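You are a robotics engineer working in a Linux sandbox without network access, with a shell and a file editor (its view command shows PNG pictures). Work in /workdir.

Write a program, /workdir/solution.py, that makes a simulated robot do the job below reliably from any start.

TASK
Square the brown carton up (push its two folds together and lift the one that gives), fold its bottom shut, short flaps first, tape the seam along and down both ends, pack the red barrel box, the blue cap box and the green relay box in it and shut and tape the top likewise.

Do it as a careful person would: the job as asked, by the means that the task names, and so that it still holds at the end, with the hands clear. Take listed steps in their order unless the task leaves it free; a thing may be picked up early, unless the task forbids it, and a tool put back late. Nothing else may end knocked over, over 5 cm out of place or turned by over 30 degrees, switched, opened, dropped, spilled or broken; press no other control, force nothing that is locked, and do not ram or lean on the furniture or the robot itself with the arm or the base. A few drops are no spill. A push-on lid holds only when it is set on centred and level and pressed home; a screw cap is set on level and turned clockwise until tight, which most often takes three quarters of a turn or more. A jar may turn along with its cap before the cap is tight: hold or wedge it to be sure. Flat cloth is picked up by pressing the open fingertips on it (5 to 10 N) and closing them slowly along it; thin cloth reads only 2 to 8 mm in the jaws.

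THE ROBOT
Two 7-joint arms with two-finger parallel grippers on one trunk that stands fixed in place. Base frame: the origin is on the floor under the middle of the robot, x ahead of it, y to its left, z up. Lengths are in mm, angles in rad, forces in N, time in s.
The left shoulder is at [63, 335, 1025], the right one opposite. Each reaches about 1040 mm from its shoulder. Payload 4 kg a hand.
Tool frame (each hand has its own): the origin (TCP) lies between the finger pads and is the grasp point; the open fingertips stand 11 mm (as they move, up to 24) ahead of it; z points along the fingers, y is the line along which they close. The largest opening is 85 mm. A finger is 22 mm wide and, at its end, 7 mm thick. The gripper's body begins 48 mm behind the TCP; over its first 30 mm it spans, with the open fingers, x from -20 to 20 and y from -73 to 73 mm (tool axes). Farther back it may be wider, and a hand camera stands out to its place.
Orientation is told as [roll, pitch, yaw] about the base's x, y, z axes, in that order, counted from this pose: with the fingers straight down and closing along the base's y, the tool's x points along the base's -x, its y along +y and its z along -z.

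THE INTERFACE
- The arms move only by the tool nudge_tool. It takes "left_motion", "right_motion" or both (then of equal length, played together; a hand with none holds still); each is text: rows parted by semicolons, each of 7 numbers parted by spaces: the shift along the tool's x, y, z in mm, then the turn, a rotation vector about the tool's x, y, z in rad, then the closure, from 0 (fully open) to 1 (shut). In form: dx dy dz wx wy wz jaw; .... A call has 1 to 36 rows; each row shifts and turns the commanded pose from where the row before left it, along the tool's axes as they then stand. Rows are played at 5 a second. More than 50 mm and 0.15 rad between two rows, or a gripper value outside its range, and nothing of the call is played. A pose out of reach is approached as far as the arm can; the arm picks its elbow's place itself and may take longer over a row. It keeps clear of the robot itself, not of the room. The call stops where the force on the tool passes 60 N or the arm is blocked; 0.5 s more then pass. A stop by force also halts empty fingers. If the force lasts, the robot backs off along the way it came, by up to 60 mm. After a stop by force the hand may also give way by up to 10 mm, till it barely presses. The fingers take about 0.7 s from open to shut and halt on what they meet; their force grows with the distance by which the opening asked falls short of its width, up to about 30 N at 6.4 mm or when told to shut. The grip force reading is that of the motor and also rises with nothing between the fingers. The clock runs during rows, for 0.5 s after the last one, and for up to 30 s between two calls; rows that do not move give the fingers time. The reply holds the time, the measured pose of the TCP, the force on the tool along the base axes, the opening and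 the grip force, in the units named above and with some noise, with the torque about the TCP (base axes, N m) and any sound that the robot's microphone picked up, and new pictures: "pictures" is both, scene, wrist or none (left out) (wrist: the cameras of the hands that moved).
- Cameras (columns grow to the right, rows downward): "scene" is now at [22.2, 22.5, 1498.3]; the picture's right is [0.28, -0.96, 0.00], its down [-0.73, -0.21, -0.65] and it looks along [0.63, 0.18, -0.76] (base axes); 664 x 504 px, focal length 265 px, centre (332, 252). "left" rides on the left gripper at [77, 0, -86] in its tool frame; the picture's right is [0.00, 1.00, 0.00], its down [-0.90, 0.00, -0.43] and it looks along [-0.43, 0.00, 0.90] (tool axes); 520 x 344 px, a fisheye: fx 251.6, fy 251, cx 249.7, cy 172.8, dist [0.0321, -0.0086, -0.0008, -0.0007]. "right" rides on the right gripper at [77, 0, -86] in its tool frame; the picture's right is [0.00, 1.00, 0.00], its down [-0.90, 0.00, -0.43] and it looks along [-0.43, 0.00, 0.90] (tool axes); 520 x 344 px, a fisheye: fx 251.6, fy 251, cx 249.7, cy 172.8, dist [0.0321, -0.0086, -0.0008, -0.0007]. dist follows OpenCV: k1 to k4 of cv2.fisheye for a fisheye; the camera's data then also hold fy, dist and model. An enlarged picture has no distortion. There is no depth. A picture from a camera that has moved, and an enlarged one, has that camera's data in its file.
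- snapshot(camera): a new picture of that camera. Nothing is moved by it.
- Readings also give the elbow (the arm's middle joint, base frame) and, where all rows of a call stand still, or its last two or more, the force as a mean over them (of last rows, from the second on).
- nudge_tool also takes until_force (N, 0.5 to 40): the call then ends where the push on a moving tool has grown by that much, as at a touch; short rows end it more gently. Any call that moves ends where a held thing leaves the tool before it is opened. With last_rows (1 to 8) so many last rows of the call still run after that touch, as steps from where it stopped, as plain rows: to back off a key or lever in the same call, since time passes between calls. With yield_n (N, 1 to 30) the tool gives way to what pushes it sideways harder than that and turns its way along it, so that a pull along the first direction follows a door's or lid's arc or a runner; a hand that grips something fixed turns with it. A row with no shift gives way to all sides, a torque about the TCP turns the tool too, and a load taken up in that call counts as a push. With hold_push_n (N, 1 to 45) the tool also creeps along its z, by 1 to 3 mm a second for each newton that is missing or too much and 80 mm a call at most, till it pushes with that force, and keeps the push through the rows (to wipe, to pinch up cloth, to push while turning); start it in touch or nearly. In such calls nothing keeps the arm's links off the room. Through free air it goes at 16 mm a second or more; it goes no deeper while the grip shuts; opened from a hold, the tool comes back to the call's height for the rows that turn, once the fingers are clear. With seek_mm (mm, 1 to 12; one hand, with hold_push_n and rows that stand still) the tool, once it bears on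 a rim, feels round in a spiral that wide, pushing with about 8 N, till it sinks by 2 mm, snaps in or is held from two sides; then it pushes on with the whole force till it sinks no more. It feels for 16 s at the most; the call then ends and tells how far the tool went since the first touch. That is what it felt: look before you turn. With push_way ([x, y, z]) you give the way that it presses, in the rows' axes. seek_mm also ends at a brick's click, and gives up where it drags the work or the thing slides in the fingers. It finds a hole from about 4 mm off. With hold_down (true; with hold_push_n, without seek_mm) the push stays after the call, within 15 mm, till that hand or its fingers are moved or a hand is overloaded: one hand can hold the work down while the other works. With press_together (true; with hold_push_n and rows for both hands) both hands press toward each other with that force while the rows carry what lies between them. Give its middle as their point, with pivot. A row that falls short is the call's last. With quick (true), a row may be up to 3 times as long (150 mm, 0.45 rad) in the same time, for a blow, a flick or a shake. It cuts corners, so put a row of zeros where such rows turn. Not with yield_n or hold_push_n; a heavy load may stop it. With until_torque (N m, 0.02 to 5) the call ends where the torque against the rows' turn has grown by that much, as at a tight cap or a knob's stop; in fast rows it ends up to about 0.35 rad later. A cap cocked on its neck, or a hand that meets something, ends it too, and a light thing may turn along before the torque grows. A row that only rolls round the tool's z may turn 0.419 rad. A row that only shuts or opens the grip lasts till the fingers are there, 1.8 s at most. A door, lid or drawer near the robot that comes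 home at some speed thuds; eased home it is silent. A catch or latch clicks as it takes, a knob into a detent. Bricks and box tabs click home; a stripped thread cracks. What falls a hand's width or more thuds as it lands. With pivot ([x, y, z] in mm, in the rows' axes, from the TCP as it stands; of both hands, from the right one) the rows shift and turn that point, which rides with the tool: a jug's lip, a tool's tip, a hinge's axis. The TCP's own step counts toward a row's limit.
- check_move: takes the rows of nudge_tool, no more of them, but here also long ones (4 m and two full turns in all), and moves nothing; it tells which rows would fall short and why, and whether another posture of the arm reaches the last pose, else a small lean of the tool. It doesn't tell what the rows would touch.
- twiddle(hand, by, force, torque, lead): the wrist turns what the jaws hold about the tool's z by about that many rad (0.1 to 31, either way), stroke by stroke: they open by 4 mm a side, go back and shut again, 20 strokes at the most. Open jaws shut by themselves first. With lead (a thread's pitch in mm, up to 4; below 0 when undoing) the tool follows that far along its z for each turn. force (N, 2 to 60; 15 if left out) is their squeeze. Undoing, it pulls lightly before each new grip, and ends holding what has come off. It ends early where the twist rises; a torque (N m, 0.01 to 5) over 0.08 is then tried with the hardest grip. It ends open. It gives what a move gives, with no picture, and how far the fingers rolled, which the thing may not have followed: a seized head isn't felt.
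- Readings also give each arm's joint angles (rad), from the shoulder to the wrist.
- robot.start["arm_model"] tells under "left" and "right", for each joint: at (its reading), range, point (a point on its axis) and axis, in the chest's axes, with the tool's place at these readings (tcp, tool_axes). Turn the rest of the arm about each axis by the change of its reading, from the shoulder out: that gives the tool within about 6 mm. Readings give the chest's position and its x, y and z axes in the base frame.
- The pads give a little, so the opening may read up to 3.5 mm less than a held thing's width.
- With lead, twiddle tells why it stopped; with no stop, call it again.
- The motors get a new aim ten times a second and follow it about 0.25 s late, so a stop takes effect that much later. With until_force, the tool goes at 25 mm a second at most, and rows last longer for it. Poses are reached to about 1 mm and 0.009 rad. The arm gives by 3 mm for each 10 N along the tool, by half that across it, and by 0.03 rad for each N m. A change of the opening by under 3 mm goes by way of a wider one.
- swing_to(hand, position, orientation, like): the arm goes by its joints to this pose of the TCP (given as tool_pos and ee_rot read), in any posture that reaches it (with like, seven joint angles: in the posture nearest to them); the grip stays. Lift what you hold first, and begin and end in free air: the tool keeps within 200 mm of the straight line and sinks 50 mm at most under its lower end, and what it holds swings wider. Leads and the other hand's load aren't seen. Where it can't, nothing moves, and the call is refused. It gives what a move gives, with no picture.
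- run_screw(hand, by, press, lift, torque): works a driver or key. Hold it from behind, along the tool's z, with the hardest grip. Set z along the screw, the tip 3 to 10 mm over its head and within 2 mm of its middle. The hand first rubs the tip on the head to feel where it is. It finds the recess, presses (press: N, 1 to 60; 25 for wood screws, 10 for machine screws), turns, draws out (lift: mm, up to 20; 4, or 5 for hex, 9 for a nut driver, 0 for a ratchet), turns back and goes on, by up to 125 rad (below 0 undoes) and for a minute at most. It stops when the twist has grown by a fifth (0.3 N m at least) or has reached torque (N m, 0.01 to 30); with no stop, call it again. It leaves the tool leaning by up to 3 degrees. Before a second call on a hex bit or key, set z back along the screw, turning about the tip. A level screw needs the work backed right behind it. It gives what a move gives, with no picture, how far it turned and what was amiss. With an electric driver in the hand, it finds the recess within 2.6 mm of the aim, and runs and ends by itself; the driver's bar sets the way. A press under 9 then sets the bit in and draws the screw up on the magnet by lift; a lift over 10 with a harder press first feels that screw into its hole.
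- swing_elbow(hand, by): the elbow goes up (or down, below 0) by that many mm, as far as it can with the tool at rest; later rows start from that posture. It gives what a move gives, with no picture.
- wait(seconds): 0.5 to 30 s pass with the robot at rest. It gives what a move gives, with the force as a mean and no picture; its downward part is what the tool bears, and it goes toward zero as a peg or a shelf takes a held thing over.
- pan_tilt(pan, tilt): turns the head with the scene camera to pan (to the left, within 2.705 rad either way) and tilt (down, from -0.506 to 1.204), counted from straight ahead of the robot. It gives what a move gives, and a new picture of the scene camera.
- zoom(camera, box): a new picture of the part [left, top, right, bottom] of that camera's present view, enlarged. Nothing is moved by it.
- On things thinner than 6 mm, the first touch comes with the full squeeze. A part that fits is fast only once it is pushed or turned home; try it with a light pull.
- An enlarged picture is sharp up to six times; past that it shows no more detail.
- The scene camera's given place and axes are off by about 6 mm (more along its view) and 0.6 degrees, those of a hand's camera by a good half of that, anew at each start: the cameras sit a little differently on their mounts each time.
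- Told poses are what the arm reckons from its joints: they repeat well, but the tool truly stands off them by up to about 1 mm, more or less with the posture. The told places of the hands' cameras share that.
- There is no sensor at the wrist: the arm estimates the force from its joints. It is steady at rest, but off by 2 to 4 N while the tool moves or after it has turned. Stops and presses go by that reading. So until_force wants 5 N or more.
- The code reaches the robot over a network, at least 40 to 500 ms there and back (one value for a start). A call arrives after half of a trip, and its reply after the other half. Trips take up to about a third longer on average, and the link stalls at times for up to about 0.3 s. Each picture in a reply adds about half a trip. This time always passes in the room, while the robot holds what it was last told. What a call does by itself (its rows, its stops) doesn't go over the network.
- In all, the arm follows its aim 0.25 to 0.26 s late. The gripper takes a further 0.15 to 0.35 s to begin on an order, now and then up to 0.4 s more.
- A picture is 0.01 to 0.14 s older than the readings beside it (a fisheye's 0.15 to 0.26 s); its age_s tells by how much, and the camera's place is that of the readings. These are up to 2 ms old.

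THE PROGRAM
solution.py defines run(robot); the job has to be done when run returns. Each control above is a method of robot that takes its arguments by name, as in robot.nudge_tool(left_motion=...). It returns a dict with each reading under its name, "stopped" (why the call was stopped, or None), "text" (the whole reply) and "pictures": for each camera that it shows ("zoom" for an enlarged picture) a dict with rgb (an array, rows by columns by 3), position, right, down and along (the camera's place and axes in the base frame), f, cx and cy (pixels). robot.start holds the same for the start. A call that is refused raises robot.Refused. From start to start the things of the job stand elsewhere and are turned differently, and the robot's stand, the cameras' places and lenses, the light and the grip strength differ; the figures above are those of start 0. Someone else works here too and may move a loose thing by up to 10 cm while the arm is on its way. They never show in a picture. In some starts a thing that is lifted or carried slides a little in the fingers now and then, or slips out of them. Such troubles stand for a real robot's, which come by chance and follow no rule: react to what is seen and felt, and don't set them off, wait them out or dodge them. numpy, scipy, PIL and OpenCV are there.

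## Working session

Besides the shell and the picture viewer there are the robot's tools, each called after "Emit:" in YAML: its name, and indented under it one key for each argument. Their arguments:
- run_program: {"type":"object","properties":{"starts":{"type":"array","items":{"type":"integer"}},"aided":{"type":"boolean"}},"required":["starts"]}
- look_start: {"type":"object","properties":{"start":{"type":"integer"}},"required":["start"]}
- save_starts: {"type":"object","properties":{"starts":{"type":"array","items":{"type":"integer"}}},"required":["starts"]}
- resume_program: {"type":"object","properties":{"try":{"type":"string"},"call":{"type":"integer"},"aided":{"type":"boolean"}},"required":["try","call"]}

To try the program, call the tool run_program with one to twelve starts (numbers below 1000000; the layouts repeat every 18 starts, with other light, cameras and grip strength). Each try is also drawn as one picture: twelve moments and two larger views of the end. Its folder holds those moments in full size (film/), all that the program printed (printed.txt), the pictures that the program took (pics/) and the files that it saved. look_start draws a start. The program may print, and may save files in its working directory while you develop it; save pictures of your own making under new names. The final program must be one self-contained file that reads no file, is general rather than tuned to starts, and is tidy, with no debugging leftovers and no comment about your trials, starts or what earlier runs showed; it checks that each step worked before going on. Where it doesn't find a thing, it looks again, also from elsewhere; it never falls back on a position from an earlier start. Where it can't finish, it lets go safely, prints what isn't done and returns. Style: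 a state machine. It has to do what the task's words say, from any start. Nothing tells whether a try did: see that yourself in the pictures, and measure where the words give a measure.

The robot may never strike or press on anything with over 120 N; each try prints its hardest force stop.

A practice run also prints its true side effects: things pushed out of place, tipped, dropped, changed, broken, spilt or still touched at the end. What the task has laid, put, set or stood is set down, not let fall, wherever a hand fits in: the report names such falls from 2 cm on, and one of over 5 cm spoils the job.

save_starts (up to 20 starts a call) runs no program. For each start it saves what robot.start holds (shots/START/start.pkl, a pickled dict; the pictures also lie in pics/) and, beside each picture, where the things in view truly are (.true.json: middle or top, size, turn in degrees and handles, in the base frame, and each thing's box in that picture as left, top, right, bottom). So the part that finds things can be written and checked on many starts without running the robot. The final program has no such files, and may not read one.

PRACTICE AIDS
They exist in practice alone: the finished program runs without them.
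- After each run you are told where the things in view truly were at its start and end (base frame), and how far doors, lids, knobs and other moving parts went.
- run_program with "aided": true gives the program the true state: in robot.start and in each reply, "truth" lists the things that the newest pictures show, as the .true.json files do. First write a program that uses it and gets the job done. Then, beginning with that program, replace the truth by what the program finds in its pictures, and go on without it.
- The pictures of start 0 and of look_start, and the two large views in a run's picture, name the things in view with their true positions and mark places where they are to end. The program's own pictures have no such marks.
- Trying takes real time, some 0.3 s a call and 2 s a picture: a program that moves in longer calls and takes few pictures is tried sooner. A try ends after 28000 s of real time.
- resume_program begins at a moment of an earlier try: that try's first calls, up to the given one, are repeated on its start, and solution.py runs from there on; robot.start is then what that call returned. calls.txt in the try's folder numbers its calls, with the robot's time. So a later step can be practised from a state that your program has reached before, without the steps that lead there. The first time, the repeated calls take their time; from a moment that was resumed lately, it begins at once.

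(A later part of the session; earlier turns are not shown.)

```bash
cd /workdir && cat src/c_model.py src/d_eyes.py
```

```text
def corners(xs, ys, zs):
    return np.array(list(itertools.product(xs, ys, zs)), float)


class Carton(NamedTuple):
    """Where the carton is and what shape it has."""
    stance: str  # lying, inverted (bottom up), on end or upright
    place: np.ndarray  # the middle of the side that it rests on
    yaw: float  # the direction of its long walls
    shear: float = 0  # how far the tube is from square
    short: float = 0  # how far the upper short flaps are folded
    long: float = 0  # how far the upper long flaps are folded

    colour, name = 'brown', 'carton'

    def heading(self):
        """How far it is turned from facing the robot, ready to be tumbled."""
        return self.yaw - 90 * (self.stance == 'lying')

    def extent(self):
        """Its half sizes ahead, to the left and downward, ready to be tumbled."""
        length, width, tube = HALF_LENGTH + SKIN, HALF_WIDTH + SKIN, LONG_HINGE + FLAP
        return vec(*{'lying': (tube, length, width),
                     'inverted': (length, width, tube),
                     'on end': (LONG_HINGE + SKIN, width, length),
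                     'upright': (length, width, LONG_HINGE + SKIN)}[self.stance])

    def frame(self):
        return turn(UP, self.yaw)

    def across(self):
        return vec(sind(self.shear), cosd(self.shear), 0)

    def point(self, x, y, z):
        """A point given along, across and up from the middle of the tube."""
        return self.place + self.frame() @ vec(x, y, z + self.extent()[2])

    def top(self, x, y, z):
        """A point given along, across and up from the middle of the upper seam."""
        return self.point(x, y, LONG_HINGE + SKIN + z)

    def toward(self, other, t):
        return Carton(self.stance, *(a + (b - a) * t for a, b in zip(self[1:], other[1:])))

    def solids(self, eye):
        if self.stance == 'lying':
            wall = corners((1 - FOLD, FOLD - 1), (1 - LONG_HINGE - FLAP, LONG_HINGE + FLAP - 1), (1, 6))
            parts = [np.vstack([wall, wall + SHORT_WALL * vec(-sind(self.shear), 0, cosd(self.shear))])]
        elif self.stance == 'on end':
            ahead, left, down = self.extent()
            parts = [corners((-ahead, LONG_HINGE + FLAP - 2), (-left, left), (0, 2 * down))]
        else:
            along, across = (HALF_LENGTH + SKIN) * AHEAD, (HALF_WIDTH + SKIN) * self.across()
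            middle = self.extent()[2]
            parts = [corners((-1, 1), (-1, 1), (0, middle + LONG_HINGE)) @ (along, across, UP)]
            for out, edge, hinge, angle in ((along, across, SHORT_HINGE, self.short),
                                            (across, along, LONG_HINGE, self.long)):
                for wall in (out, -out):
                    flap = UP * cosd(angle) - unit(wall) * sind(angle)
                    parts.append(corners((-.98, .98), (0, FLAP), (1,))
                                 @ (edge, flap, wall + UP * (middle + hinge)))
        return [self.place + part @ self.frame().T for part in parts]


class Box(NamedTuple):
    """One of the boxes to be packed."""
    colour: str
    place: np.ndarray  # the middle of the side that it rests on
    yaw: float
    roll: float = 0  # about its length, from lying label up

    @property
    def name(self):
        return f'{self.colour} box'

    def on_each_side(self):
        return [self._replace(roll=(self.roll + roll) % 360) for roll in range(0, 360, 90)]

    def grasp(self):
        return Pose(self.place + BOX_GRIP * UP, turn(UP, 38 + wrap(self.yaw - 38, 180)) @ BOX_HAND, .2)

    def size(self):
        """Its length, width and height as it lies."""
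        return np.abs(turn(AHEAD, self.roll) @ BOXES[self.colour])

    def solids(self, eye):
        """Its coloured faces that are in view: the sides and a band of the label."""
        R = turn(UP, self.yaw) @ turn(AHEAD, self.roll)
        centre, both = self.place + UP * self.size()[2] / 2, (-.5, .5)
        faces = [(UP, corners(both, (.08, .5), (.5,))), (-UP, corners(both, both, (-.5,)))]
        for side in both:
            faces += [(side * AHEAD, corners((side,), both, both)), (side * LEFT, corners(both, (side,), both))]
        faces = [(R @ normal, centre + face * BOXES[self.colour] @ R.T) for normal, face in faces]
        return [face for normal, face in faces if normal @ (eye - face[0]) > 0]


class Gun(NamedTuple):
    """The tape gun, lying on its side."""
    place: np.ndarray
    yaw: float
    roll: float = 0

    colour, name = 'orange and red', 'tape gun'

    def frame(self):
        return turn(UP, self.yaw) @ turn(AHEAD, self.roll)

    def point(self, offset):
        return self.place + GUN_HALF_WIDTH * UP + offset @ self.frame().T

    def solids(self, eye):
        roll = [(ROLL_RADIUS * cosd(a), ROLL_RADIUS * sind(a), z) for a in range(0, 360, 15) for z in (-24, 24)]
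        return [self.point(GUN_ROLL + roll), self.point(corners((-151, -30), (-26, -8), (-13, 13)))]


def disc(radius):
    return cv2.getStructuringElement(cv2.MORPH_ELLIPSE, (2 * round(radius) + 1,) * 2)


def white_of(picture):
    """The colour in which a picture shows white things."""
    level = picture['rgb'].min(axis=2)
    return np.median(picture['rgb'][level >= np.percentile(level, 85)], axis=0)


class View:
    """A picture without distortion, and what can be told from it."""

    # Middle and half width of the hue, and the least saturation.
    COLOURS = {'brown': (32, 18, .2), 'orange and red': (15, 32, .28),
               'red': (0, 16, .35), 'green': (130, 45, .3), 'blue': (222, 25, .55)}

    def __init__(self, picture, white, offset=np.zeros(6)):
        self.rgb = cv2.GaussianBlur(np.float32(picture['rgb'] / white), (0, 0), .8)
        self.f, self.centre = picture['f'], vec(picture['cx'], picture['cy']) - .5
        self.told = vec(*picture['position']), np.array([picture[k] for k in ('right', 'down', 'along')])
        self.correct(offset)
        self.clear = np.ones(self.rgb.shape[:2], np.uint8)  # where nothing else is in the way

    def correct(self, offset):
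        """Shift and turn the camera from its told place."""
        position, R = self.told
        self.eye, self.R = position + offset[:3] @ R, turn(offset[3:], 1) @ R

    def project(self, points):
        local = (points - self.eye) @ self.R.T
        return self.centre + self.f * local[..., :2] / np.maximum(local[..., 2:], 50)

    def lift(self, pixel, z):
        """The point at the height z that a pixel shows."""
        ray = np.r_[(pixel - self.centre) / self.f, 1] @ self.R
        return self.eye + ray * (z - self.eye[2]) / min(ray[2], -.05)

    def scale(self, point):
        """Pixels to the millimetre."""
        return self.f / max((point - self.eye) @ self.R[2], 150)

    def colours_at(self, points):
        pixels = np.float32(self.project(points))
        return cv2.remap(self.rgb, pixels[..., 0], pixels[..., 1], cv2.INTER_LINEAR)

    def draw(self, solids):
        canvas = np.zeros_like(self.clear)
        for solid in solids:
            cv2.fillConvexPoly(canvas, cv2.convexHull(np.int32(self.project(solid) * 16)), 1, shift=4)
        return canvas

    def mask(self, colour):
        middle, half, least = self.COLOURS[colour]
        hue, saturation, value = cv2.split(cv2.cvtColor(self.rgb, cv2.COLOR_RGB2HSV))
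        return ((np.abs(wrap(hue - middle)) < half) & (saturation > least) & (value > .04)) * self.clear

    def patches(self, colour):
        """Where the largest patches of a colour lie on the table."""
        mask = cv2.morphologyEx(self.mask(colour), cv2.MORPH_CLOSE, disc(3))
        _, _, stats, middles = cv2.connectedComponentsWithStats(mask)
        spots = [self.lift(middles[k], TABLE + 30) for k in 1 + np.argsort(-stats[1:, cv2.CC_STAT_AREA])]
        return [spot for spot in spots if 180 < spot[0] < 980 and -570 < spot[1] < 620][:3]

    def evidence(self, thing):
        """1 where the picture has the thing's colour, -1 where it has not, 0 where it is hidden."""
        mask = cv2.morphologyEx(self.mask(thing.colour), cv2.MORPH_CLOSE, disc(3 * self.scale(thing.place)))
        return np.float32(2. * mask - 1) * self.clear

    def misfit(self, thing, unseen=1):
        """The share of a thing's outline that does not fit; unseen if it is all hidden."""
        evidence, scale = self.evidence(thing), self.scale(thing.place)
        inside = self.draw(thing.solids(self.eye))
        around, core = cv2.dilate(inside, disc(10 * scale)) - inside, cv2.erode(inside, disc(15 * scale))
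        wrong = np.sum((inside - .8 * core) * (evidence < 0)) + np.sum(around * (evidence > 0))
        doubt = 30 * scale ** 2 + .02 * np.sum(inside * (evidence == 0))
        return (wrong + unseen * doubt) / (np.sum((inside - .8 * core) * self.clear) + doubt)

    def fit(self, guesses, free=()):
        """Vary the place, yaw and free fields of the best guesses till an outline covers its colour."""
        scale = self.scale(guesses[0].place)
        evidence = cv2.GaussianBlur(self.evidence(guesses[0]), (0, 0), max(1, 1.5 * scale))

        def varied(thing, steps):
            turned = {name: getattr(thing, name) + step for name, step in zip(('yaw', *free), steps[2:])}
            return thing._replace(place=thing.place + vec(*steps[:2], 0), **turned)

        def loss(thing):
            return -np.vdot(evidence, np.float32(self.draw(thing.solids(self.eye)))) / scale ** 2

        def refined(thing):
            for size in (12, -3):
                simplex = size * np.eye(len(free) + 4)[:, 1:]
                thing = varied(thing, minimize(
                    lambda steps: loss(varied(thing, steps)) + np.linalg.norm(steps), simplex[0],
                    method='Nelder-Mead', options={'initial_simplex': simplex, 'xatol': .3, 'fatol': 20}).x)
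            return thing

        return min(map(refined, sorted(guesses, key=loss)[:6]), key=loss)

    def fit_near(self, spot, radius, guesses, free=()):
        """Fit the guesses, turned any way, to what has their colour within a radius of a spot."""
        def middle_of(mask):
            moments = cv2.moments(mask)
            return self.lift(vec(moments['m10'], moments['m01']) / max(moments['m00'], 1), spot[2])

        def centred(thing):
            thing = thing._replace(place=vec(*spot[:2], thing.place[2]))
            return thing._replace(place=thing.place + middle - middle_of(self.draw(thing.solids(self.eye))))

        ring = spot + radius * np.array([(cosd(a), sind(a), 0) for a in range(0, 360, 30)])
        middle = middle_of(self.mask(guesses[0].colour) & self.draw([ring]))
        turns = range(-75, 91, 15) if isinstance(guesses[0], Carton) else range(-170, 181, 10)
        return self.fit([centred(guess._replace(yaw=guess.yaw + angle)) for guess in guesses for angle in turns], free)

    def contrast(self, first, last, across):
        """How much the faintest part of a stripe between two points differs from its sides."""
        offsets = np.add.outer((-45, 0, 45), (-12, -8, 8, 12)).reshape(-1, 1) * across
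        colours = np.log(self.colours_at(np.linspace(first, last, 24)[:, None] + offsets) + .02)
        sides = colours.reshape(12, 2, 3, 4, 3).mean(axis=(1, 3))
        return np.linalg.norm(vec(-.5, 1, -.5) @ sides, axis=1).min()


class Eyes:
    """Finds things on the table with the scene camera, and checks the work."""

    HEAD = ((0, .9), (.45, .95), (-.45, .95))
    WORST_FIT = .24
    # The fingers, body and camera of a hand, in the tool's axes.
    HAND = (corners((-15, 15), (-58, 58), (-30, 27)), corners((-26, 26), (-77, 77), (-100, -20)),
            corners((-62, 62), (-47, 47), (-135, -60)), corners((30, 105), (-40, 40), (-135, -72)))

    def __init__(self, rig):
        self.rig = rig
        self.offset = np.zeros(6)  # of the scene camera on its mount
        self.white = {camera: white_of(picture) for camera, picture in rig.reply['pictures'].items()}
        self.scene = None
        self.known = {}  # the carton and the gun, by colour
        self.drawings = []

    def turn_head(self, pan, tilt):
        self.scene = self.rig.call('pan_tilt', pan=pan, tilt=tilt)['pictures']['scene']
        self.white['scene'] = white_of(self.scene)

    def overview(self):
        return View(self.scene, self.white['scene'], self.offset)

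    def zoom(self, points, margin):
        """An enlarged view of these points and so many millimetres around them."""
        scene = self.overview()
        size, pixels = vec(*scene.clear.shape[::-1]), scene.project(points)
        low, high = pixels.min(axis=0), pixels.max(axis=0)
        half = size / 2 * np.clip(max((high - low + 2 * margin * scene.scale(points[0])) / size), 1 / 6, 1)
        middle = np.clip((low + high) / 2, half, size - half)
        reply = self.rig.call('zoom', camera='scene', box=np.r_[middle - half, middle + half].tolist())
        return View(reply['pictures']['zoom'], self.white['scene'], self.offset)

    def from_hand(self, hand):
        reply = self.rig.call('zoom', camera=hand, box=[20, 5, 480, 339])
        return View(reply['pictures']['zoom'], self.white[hand])

    def screened(self, view, colour):
        """The view, less the arms and the known things of other colours."""
        solids = [solid for other in self.known.values() if other.colour != colour
                  for solid in other.solids(view.eye)]
        hidden = cv2.dilate(view.draw(solids + self.drawings), disc(2))
        for hand, arm in self.rig.arms.items():
            p, R, joints, _ = arm.forward(self.rig.joints(hand))
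            hidden |= view.draw([p + part @ R.T for part in self.HAND])
            chain = [joints[1], joints[3], joints[5], p - 150 * R[:, 2]]
            for point in np.vstack(np.linspace(chain[:-1], chain[1:], 12)):
                cv2.circle(hidden, np.int32(view.project(point)).tolist(), round(56 * view.scale(point)), 1, -1)
        view.clear = 1 - hidden
        return view

    def view_of(self, things):
        eye = vec(*self.scene['position'])
        points = np.vstack([solid for thing in things for solid in thing.solids(eye)])
        return self.screened(self.zoom(points, 35), things[0].colour)

    def measure(self, guesses, free=()):
        """The thing near the guesses, or None if it is not there."""
        for _ in range(2):
            view = self.view_of(guesses)
            thing = view.fit(guesses, free)
            if distance(thing, guesses[0]) < 20:
                break
            guesses = [thing]
        if view.misfit(thing) > self.WORST_FIT:
            return None
        if not isinstance(thing, Box):
            self.known[thing.colour] = thing
        return thing

    def examine(self, spot, guesses, free):
        """The thing that lies turned any way near a spot, or None."""
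        radius = 1.2 * np.linalg.norm(np.vstack(guesses[0].solids(spot)) - guesses[0].place, axis=1).max() + 20
        view = self.screened(self.zoom(spot[None], radius), guesses[0].colour)
        thing = view.fit_near(spot, radius, guesses, free)
        return self.measure([thing], free) if view.misfit(thing) < 2 * self.WORST_FIT else None

    def search(self, *guesses, free=()):
        """Look for a thing all over the table, with the head turned several ways."""
        for head in self.HEAD:
            self.turn_head(*head)
            spots = self.screened(self.overview(), guesses[0].colour).patches(guesses[0].colour)
            thing = next(filter(None, (self.examine(spot, guesses, free) for spot in spots)), None)
            if head != self.HEAD[0]:
                self.turn_head(*self.HEAD[0])
            if thing:
                return thing
        raise Trouble(f'the {guesses[0].name} is not to be seen')

    def find(self, *guesses, free=()):
        """Look for a thing where it should be, and else all over the table."""
        return self.measure(guesses, free) or self.search(*guesses, free=free)

    def confirm(self, thing):
        """Make sure that nobody has moved a thing while the hands came near."""
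        view = self.view_of([thing])
        seen, misfit = view.fit([thing]), view.misfit(thing, unseen=0)
        shifted = distance(seen, thing) > 6 or abs(seen.yaw - thing.yaw) > 6
        if misfit > 1.5 * self.WORST_FIT or shifted and misfit > view.misfit(seen, unseen=0) + .02:
            raise Trouble(f'the {thing.name} has moved')

    def note_drawings(self):
        """Remember the brown drawings on the leaflet, not to take them for the carton."""
        view = self.screened(self.zoom(corners((650, 950), (-400, 300), (TABLE, TABLE + 150)), 0), None)
        mask = cv2.dilate(view.mask('brown'), disc(2))
        patches = [np.array([view.lift(pixel, TABLE + 80) for pixel in cv2.convexHull(outline)[:, 0]])
                   for outline in cv2.findContours(mask, cv2.RETR_EXTERNAL, cv2.CHAIN_APPROX_SIMPLE)[0]]
        self.drawings = [patch for patch in patches if patch[:, 0].min() > 600]

    def table_edge(self):
        """How far ahead the table begins: the sharpest step from dark to bright."""
        xs = np.arange(200., 600.)
        grid = corners(xs, np.arange(-400, 401, 10), (TABLE,)).reshape(len(xs), -1, 3)
        level = np.log(self.overview().colours_at(grid).max(axis=2) + .05)
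        return xs[4 + np.argmax(np.median(level[8:] - level[:-8], axis=1))]

    def sight_tips(self, hand):
        """A view of the shut fingertips against the carton, their place and their pixel."""
        pose = self.rig.measured(hand)
        tip = pose.p + reach_of_tips(SHUT) * pose.R[:, 2]
        view = self.zoom(tip[None], 60)
        pixel, scale = view.project(tip), view.scale(tip)
        fingers = corners((-10.5, 10.5), (-6, 6), (-40, -1)), corners((-7, 7), (-12.5, 12.5), (-60, -5))
        low, high = np.int32(pixel - vec(22, 16) * scale), np.int32(pixel + vec(22, 16) * scale)
        pattern = view.draw([tip + part @ pose.R.T for part in fingers])[low[1]:high[1], low[0]:high[0]]
        error, _, found, _ = cv2.minMaxLoc(cv2.matchTemplate(1 - view.mask('brown'), pattern, cv2.TM_SQDIFF))
        if error < .1 * pattern.size and np.linalg.norm(found - low) < 45 * scale:
            return view, tip, pixel + found - low
        return None

    def calibrate(self, sightings):
        """Find how the scene camera sits on its mount from where it shows the fingertips."""
        if len(sightings) < 4:
            raise Trouble('the fingertips are not to be seen')

        def residuals(offset):
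            errors = [offset / (6, 6, 9, .6, .6, .6)]
            for view, tip, pixel in sightings:
                view.correct(offset)
                errors.append((view.project(tip) - pixel) / view.scale(tip) / .7)
            return np.concatenate(errors)

        self.offset = least_squares(residuals, self.offset, loss='soft_l1', f_scale=2).x

    def hub(self):
        """Where the right hand's camera shows the red hub of the gun that it holds."""
        mask = cv2.morphologyEx(self.from_hand('right').mask('red'), cv2.MORPH_OPEN, disc(4))
        outlines = cv2.findContours(mask, cv2.RETR_EXTERNAL, cv2.CHAIN_APPROX_SIMPLE)[0]
        largest = [cv2.convexHull(outline) for outline in sorted(outlines, key=cv2.contourArea)[-1:]]
        return cv2.drawContours(np.zeros_like(mask), largest, -1, 1, cv2.FILLED)
```

```bash
cd /workdir && sed -n 1,310p src/e_job.py
```

```text
def squeeze_pose(hand, centre, frame, half, roll, slant=48):
    """Both fingertips on the wall that lies half from the centre, on the hand's side."""
    inward, back = -SIDE[hand] * LEFT, turn(LEFT, roll) @ UP
    R = frame @ axes(inward * cosd(slant) - back * sind(slant), -back)
    return tips_at(centre - frame @ inward * half, R, .18, edge=-1)


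def on_flap(carton, kind, hand, angle, gap=0):
    """Shut fingertips on the outside of the upper flap on the hand's side."""
    if kind == 'short':
        hinge, lean, radius = vec(HALF_LENGTH, 0, SHORT_HINGE), .06, 48
    else:
        hinge = vec(0, HALF_WIDTH, LONG_HINGE)
        lean, radius = np.interp(angle, (0, 60), (.2, .58)), np.interp(angle, (45, 90), (57, 45))
    inward = -unit(hinge * (1, 1, 0))
    R = axes(inward * lean - UP, -inward)
    along, normal = UP * cosd(angle) + inward * sind(angle), UP * sind(angle) - inward * cosd(angle)
    tip = hinge + radius * along + (SKIN + 11 * abs(normal @ R[:, 0]) + gap) * normal
    mirror = turn(UP, 0 if hand == 'left' else 180)
    return tips_at(carton.point(*mirror @ tip), carton.frame() @ mirror @ R, SHUT)


def gun_pose(roller, frame):
    """The hand that holds the gun so turned, with its roller at this place."""
    return Pose(roller + frame @ (GUN_GRIP - GUN_ROLLER), frame @ GUN_HAND, SHUT)


def gun_raising(gun, end):
    """The hand's way from the lying gun to the fraction end of upright.

    Held level, the gun would turn in the fingers, so its roller rests on the table at first.
    """
    first, last = gun.point(GUN_ROLLER), vec(min(gun.place[0], 540), -265, 0)
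    path = []
    for t in np.arange(0, end + .01, .05):
        frame = blend(gun.frame(), turn(UP, -15) @ GUN_UPRIGHT, t)
        roller, level = first + (last - first) * t, min(frame[2, 2], 1)
        roller[2] = TABLE - 1 + 27 * level + ROLLER_RADIUS * np.sqrt(1 - level ** 2)
        path.append(gun_pose(roller + UP * (150 * max(0, t - LIFT_OFF) + 3 * (t == 0)), frame))
    return path


class Job:
    """The state machine: each state does one step, checks it and returns the next state."""

    MOST_VISITS = 14
    MOST_SETBACKS = 5  # in a row

    def __init__(self, robot):
        self.rig = Rig(robot)
        self.eyes = Eyes(self.rig)
        self.to_do = ['square the carton', 'fold the bottom shut', 'tape the bottom',
                      *(f'pack the {colour} box' for colour in BOXES), 'fold the top shut', 'tape the top']
        self.visits = collections.Counter()
        self.interrupted = None  # the state that met the last trouble
        self.carton = self.before_tumble = self.gun = self.gun_home = None
        self.turning_spot = self.taping_spot = self.packing_spot = None
        self.loose, self.packed = [], []
        self.hub = None  # how the gun looked in the hand when it was taken

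    def run(self, state):
        setbacks = 0
        while state and setbacks < self.MOST_SETBACKS and self.visits[state] < self.MOST_VISITS:
            working = state != self.recover
            self.visits[state] += working
            try:
                state = state()
                setbacks *= not working
            except Trouble as trouble:
                print(f'{state.__name__}: {trouble}')
                if working:
                    self.interrupted = state
                state, setbacks = self.recover, setbacks + 1
        if state:
            self.give_up()

    def done(self, step):
        self.to_do = [other for other in self.to_do if other != step]

    def upper_side(self):
        return 'top' if self.packed else 'bottom'

    def recover(self):
        """Free the hands after a trouble, and choose the state to go on from."""
        self.back_off()
        if self.rig.held['right']:
            return self.lay_gun_down
        if self.rig.held['left']:
            return self.pack_box
        return {self.square: self.check_stance, self.turn_over: self.check_stance,
                self.tape: self.inspect_tape, self.lay_gun_down: self.inspect_tape,
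                self.pack_box: self.take_box}.get(self.interrupted, self.interrupted)

    def give_up(self):
        """Put down what the hands hold, take them clear, and tell what is not done."""
        steps = [self.back_off, self.rig.held['right'] and self.lay_gun_down,
                 self.rig.held['left'] and self.put_box_back, self.park]
        for step in filter(None, steps):
            try:
                step()
            except Trouble as trouble:
                print(f'{step.__name__}: {trouble}')
        print('Not done:', ', '.join(self.to_do or ['put the tape gun back']))

    # Moves that several states share.

    def back_off(self):
        """Open the empty hands a little, and draw them away from what they may bear on."""
        rig = self.rig
        low = {h: rig.measured(h, min(rig.aim[h].jaw, .5)) for h in HANDS
               if not rig.held[h] and rig.aim[h].p[2] < TABLE + 260}
        rig.move({h: [pose, rig.within_reach(h, pose.moved(-30 * pose.R[:, 2]))] for h, pose in low.items()}, step=6)

    def park(self):
        """Take the hands up and out of the camera's view."""
        rig = self.rig
        for hand in HANDS:
            aim = rig.aim[hand]
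            home = Pose(vec(430, 350 * SIDE[hand], TABLE + 350), axes(-UP, AHEAD), SHUT if rig.held[hand] else .5)
            if aim.p[2] < TABLE + 220:
                rig.go(hand, rig.within_reach(hand, aim.moved(UP * (TABLE + 240 - aim.p[2]))))
            if np.linalg.norm(aim.p - home.p) > 10:
                rig.swing(hand, home)

    def look(self, *free):
        """Find the carton anew, with the hands out of the way."""
        self.park()
        self.carton = self.eyes.find(self.carton, free=free)
        return self.carton

    def hover(self, pose_of):
        """Bring both hands over the carton, and see that it is still there."""
        for hand in HANDS:
            self.rig.swing(hand, pose_of(hand).moved(60 * UP))
        self.rig.both(lambda h: [self.rig.within_reach(h, pose_of(h))])
        self.eyes.confirm(self.carton)

    def steer(self, pose, *goals):
        """Pinch a flap with each hand, and lead the carton over the table through the goals."""
        rig, first = self.rig, self.carton
        self.hover(lambda h: pose(h, first, 45, .25))
        rig.both(lambda h: [pose(h, first, 0, .25)], guard=15)
        rig.both(lambda h: [pose(h, first, 0, SHUT)])
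        if not all(1.5 < rig.width(hand) < 9 for hand in HANDS):
            raise Trouble('a hand has missed its flap')
        for last in goals:
            rig.both(lambda h: [pose(h, first.toward(last, t), 2, SHUT) for t in np.linspace(0, 1, 13)], step=15)
            first = self.carton = last
            if last is not goals[-1]:
                rig.wait(CREASE_TIME)
        rig.both(lambda h: [pose(h, first, 0, SHUT), pose(h, first, 0, .5)])
        rig.both(lambda h: [rig.within_reach(h, pose(h, first, height, .5)) for height in (45, 90)])

    def carry(self, last, angle=0):
        """Come to the carton from both sides, and set it down elsewhere, tumbled by an angle."""
        first = self.carton
        roll = (510 - first.place[0]) / (9 if angle else 5.5) - angle / 2
        frame, (_, half, height) = turn(UP, first.heading()), first.extent()
        self.hover(lambda h: squeeze_pose(h, first.place + 170 * UP, frame, half + 50, roll + angle / 2, 60))
        self.rig.both(lambda h: [squeeze_pose(h, first.place + height * UP, frame, half + gap, roll)
                                 for gap in (35, 15)])
        self.tumble(last, roll, angle)

    def tumble(self, last, roll, angle):
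        """Squeeze the carton between the hands, roll them on by an angle, and set it down."""
        rig, first = self.rig, self.carton
        half = first.extent()[1]

        def pose(hand, t, lift, gap):
            frame = turn(UP, first.heading() * (1 - t) + wrap(last.yaw, 90) * t)
            height = first.extent() @ np.abs(turn(LEFT, angle * t) @ UP)
            centre = first.place + (last.place - first.place) * t + UP * (height + lift)
            return squeeze_pose(hand, centre, frame, half + gap, roll + angle * t)

        rig.both(lambda h: [pose(h, 0, 0, -6)], step=5)
        if rig.lag('left')[1] - rig.lag('right')[1] < 5:
            raise Trouble('the carton is not between the hands')
        self.before_tumble, self.carton = first, last
        rig.both(lambda h: [pose(h, t, 12 if angle else 3, -6) for t in np.linspace(0, 1, 16)], step=15)
        rig.both(lambda h: [pose(h, 1, -2, -6)], step=3)
        rig.both(lambda h: [pose(h, 1, 0, 25)], step=5)
        over, frame = last.place + 230 * UP, turn(UP, wrap(last.yaw, 90))
        rig.both(lambda h: [squeeze_pose(h, over, frame, half + 50, roll + angle / 2, 60)])

    def pick(self, hand, thing, grasp, widths):
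        """Close a hand on a thing that lies on the table, and check that it is between the fingers."""
        rig = self.rig
        rig.swing(hand, grasp.moved(200 * UP), swivel=30 * (hand == 'right'))
        rig.go(hand, rig.within_reach(hand, grasp.moved(55 * UP)))
        self.eyes.confirm(thing)
        rig.go(hand, grasp, guard=15)
        rig.go(hand, grasp.gripping(SHUT))
        if not widths[0] < rig.width(hand) < widths[1]:
            rig.go(hand, grasp)
            raise Trouble(f'the {thing.name} is not well between the fingers')
        rig.held[hand] = rig.width(hand)

    def put(self, hand, *path, jaw):
        """Slide what a hand holds along a path close over the table, and let it go."""
        self.rig.go(hand, *(pose.gripping(SHUT) for pose in path), step=12)
        self.rig.held[hand] = None
        self.rig.go(hand, path[-1].gripping(jaw))

    # Squaring the carton.

    def survey(self):
        """Find the things, calibrate the camera and choose where to work."""
        rig, eyes = self.rig, self.eyes
        self.park()
        flat = self.carton = eyes.search(Carton('lying', TABLE * UP, 90, shear=88))
        sightings = []
        for across, height in ((-50, 60), (55, 60), (-45, 260)):
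            for hand in HANDS:
                behind = flat.place + flat.frame() @ vec(120 * SIDE[hand] - 75, across, 0)
                ray = eyes.scene['position'] - behind
                rig.swing(hand, tips_at(behind + ray * height / ray[2], axes(-UP, -ray), SHUT))
            sightings += filter(None, map(eyes.sight_tips, HANDS))
        eyes.calibrate(sightings)
        self.before_tumble = self.look()
        self.gun = self.gun_home = eyes.search(Gun(TABLE * UP, 0))
        eyes.note_drawings()
        self.loose = sorted((eyes.search(Box(colour, TABLE * UP, 0)) for colour in BOXES), key=lambda b: b.place[0])
        front, right = eyes.table_edge() + 125, self.gun.place[1]
        self.turning_spot = vec(max(front, 508), right + 378, TABLE)
        self.taping_spot = vec(front, max(right + 285, -85), TABLE)
        self.packing_spot = vec(max(front, 450), max(right + 285, -115), TABLE)
        return self.lay_out

    def lay_out(self):
        """Slide the flat carton to where both hands have room at its folds."""
        rig, flat = self.rig, self.look()
        goal = flat._replace(place=self.turning_spot, yaw=90)
        if distance(flat, goal) < 10 and abs(flat.yaw - goal.yaw) < 3:
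            return self.square

        def pose(hand, t, height):
            carton = flat.toward(goal, t)
            tip = carton.place + carton.frame() @ vec(150 * SIDE[hand] - 75, 0, height - SIDE[hand])
            return tips_at(tip, carton.frame() @ axes(-UP, SIDE[hand] * AHEAD), .35)

        self.hover(lambda h: pose(h, 0, 50))
        rig.both(lambda h: [pose(h, 0, 4)], step=6)
        rig.both(lambda h: [pose(h, t, 4) for t in np.linspace(0, 1, 6)], step=12)
        self.carton = goal
        return self.lay_out

    def square(self):
        """Push the folds together, lift the one that gives, and stand the tube bottom up."""
        rig, flat = self.rig, self.look('shear')
        place, frame = flat.place, turn(UP, flat.heading())
        opened, roll = 90 - flat.shear if flat.shear < 80 else 2, (510 - place[0]) / 9 - 45
        if opened == 2 and np.linalg.norm(place - self.turning_spot) > 25:
            return self.lay_out

        def at_fold(hand, angle, push=0):
            if hand == 'right':
                tip = vec(-12, push - FOLD - SHORT_WALL * cosd(angle) - 2 * SKIN * sind(angle),
                          SHORT_WALL * sind(angle) - 4.2 - np.clip(angle - 40, 0, 22))
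                return tips_at(place + frame @ tip, frame @ axes(-UP, -LEFT), .35, edge=-1)
            lean = np.interp(angle, (45, 60, 75, 88), (0, 5, 15, 28))
            tip = vec(0, FOLD + 2 * SKIN * sind(angle) - push, 1 + 22 * sind(lean))
            return tips_at(place + frame @ tip, frame @ turn(AHEAD, -lean) @ axes(-UP, LEFT), .35, edge=-1)

        def at_wall(hand, height, gap, *slope):
            return squeeze_pose(hand, place + (HALF_WIDTH + height) * UP, frame, HALF_LENGTH + SKIN + gap, *slope)

        def at_left_wall(angle, gap=1):
            return at_wall('left', -48, 0, roll).moved(frame @ turn(AHEAD, 90 - angle) @ vec(0, gap, 48))

        self.hover(lambda h: at_fold(h, opened, -10).moved(50 * UP))
        rig.both(lambda h: [at_fold(h, opened, -10)], guard=15)
        if opened == 2:
            rig.both(lambda h: [at_fold(h, 2, 20).moved(-1.5 * UP)], step=5)
        arc = ((6, 20), (12, 16), (20, 10), (30, 5), (45, 2), (60, 0), (75, 0), (88, 0))
        rig.both(lambda h: [at_fold(h, *point) for point in arc if point[0] > opened], step=8)
        if not self.eyes.measure([flat._replace(shear=2)]):
            rig.both(lambda h: [at_fold(h, angle, -5) for angle, _ in arc[::-1]], step=8)
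            raise Trouble('the carton has not opened')
        self.carton = flat._replace(shear=40)
        rig.wait(CREASE_TIME)
        # Half open, the tube stands by itself while the left hand moves up its wall.
        rig.both(lambda h: [at_fold(h, angle) for angle in (75, 60, 46)], step=8)
        rig.go('left', at_fold('left', 46, -8).moved(15 * UP), at_fold('left', 46, -8).moved(170 * UP))
        rig.swing('left', at_left_wall(46, 30).moved(130 * UP))
        rig.go('left', at_left_wall(46, 30), at_left_wall(46), step=12)
        angles = (53, 60, 68, 75, 82, 88)
        rig.move({'left': [at_left_wall(a) for a in angles], 'right': [at_fold('right', a) for a in angles]}, step=8)
        down_the_wall = (35, 1, roll + 57, 70), (10, 1, roll + 45), (0, 0, roll)
        rig.go('right', *(at_wall('right', *spot) for spot in down_the_wall), step=10)
        self.tumble(Carton('inverted', self.turning_spot, 90, shear=25), roll, 90)
        return self.check_stance

    def check_stance(self):
        """See on which side the carton has come to rest, and go on from there."""
        self.park()
        self.carton = self.before_tumble = self.eyes.find(self.carton, self.before_tumble, free=('shear',))
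        return {'lying': self.square, 'on end': self.turn_over, 'upright': self.turn_to_pack,
                'inverted': self.turn_over if self.carton.long else self.true_up}[self.carton.stance]

    def true_up(self):
        """Pinch both short flaps and shear the tube past square, so that it stays square."""
        seen, goal = self.look('shear'), Carton('inverted', self.turning_spot, 90)
        if abs(seen.shear) < 3 + self.visits[self.true_up] and abs(seen.yaw - goal.yaw) < 10:
            self.done('square the carton')
            return self.fold_short

        def pose(hand, carton, height, jaw):
            across, lean = -carton.frame() @ carton.across(), 25 if hand == 'left' else 0
```

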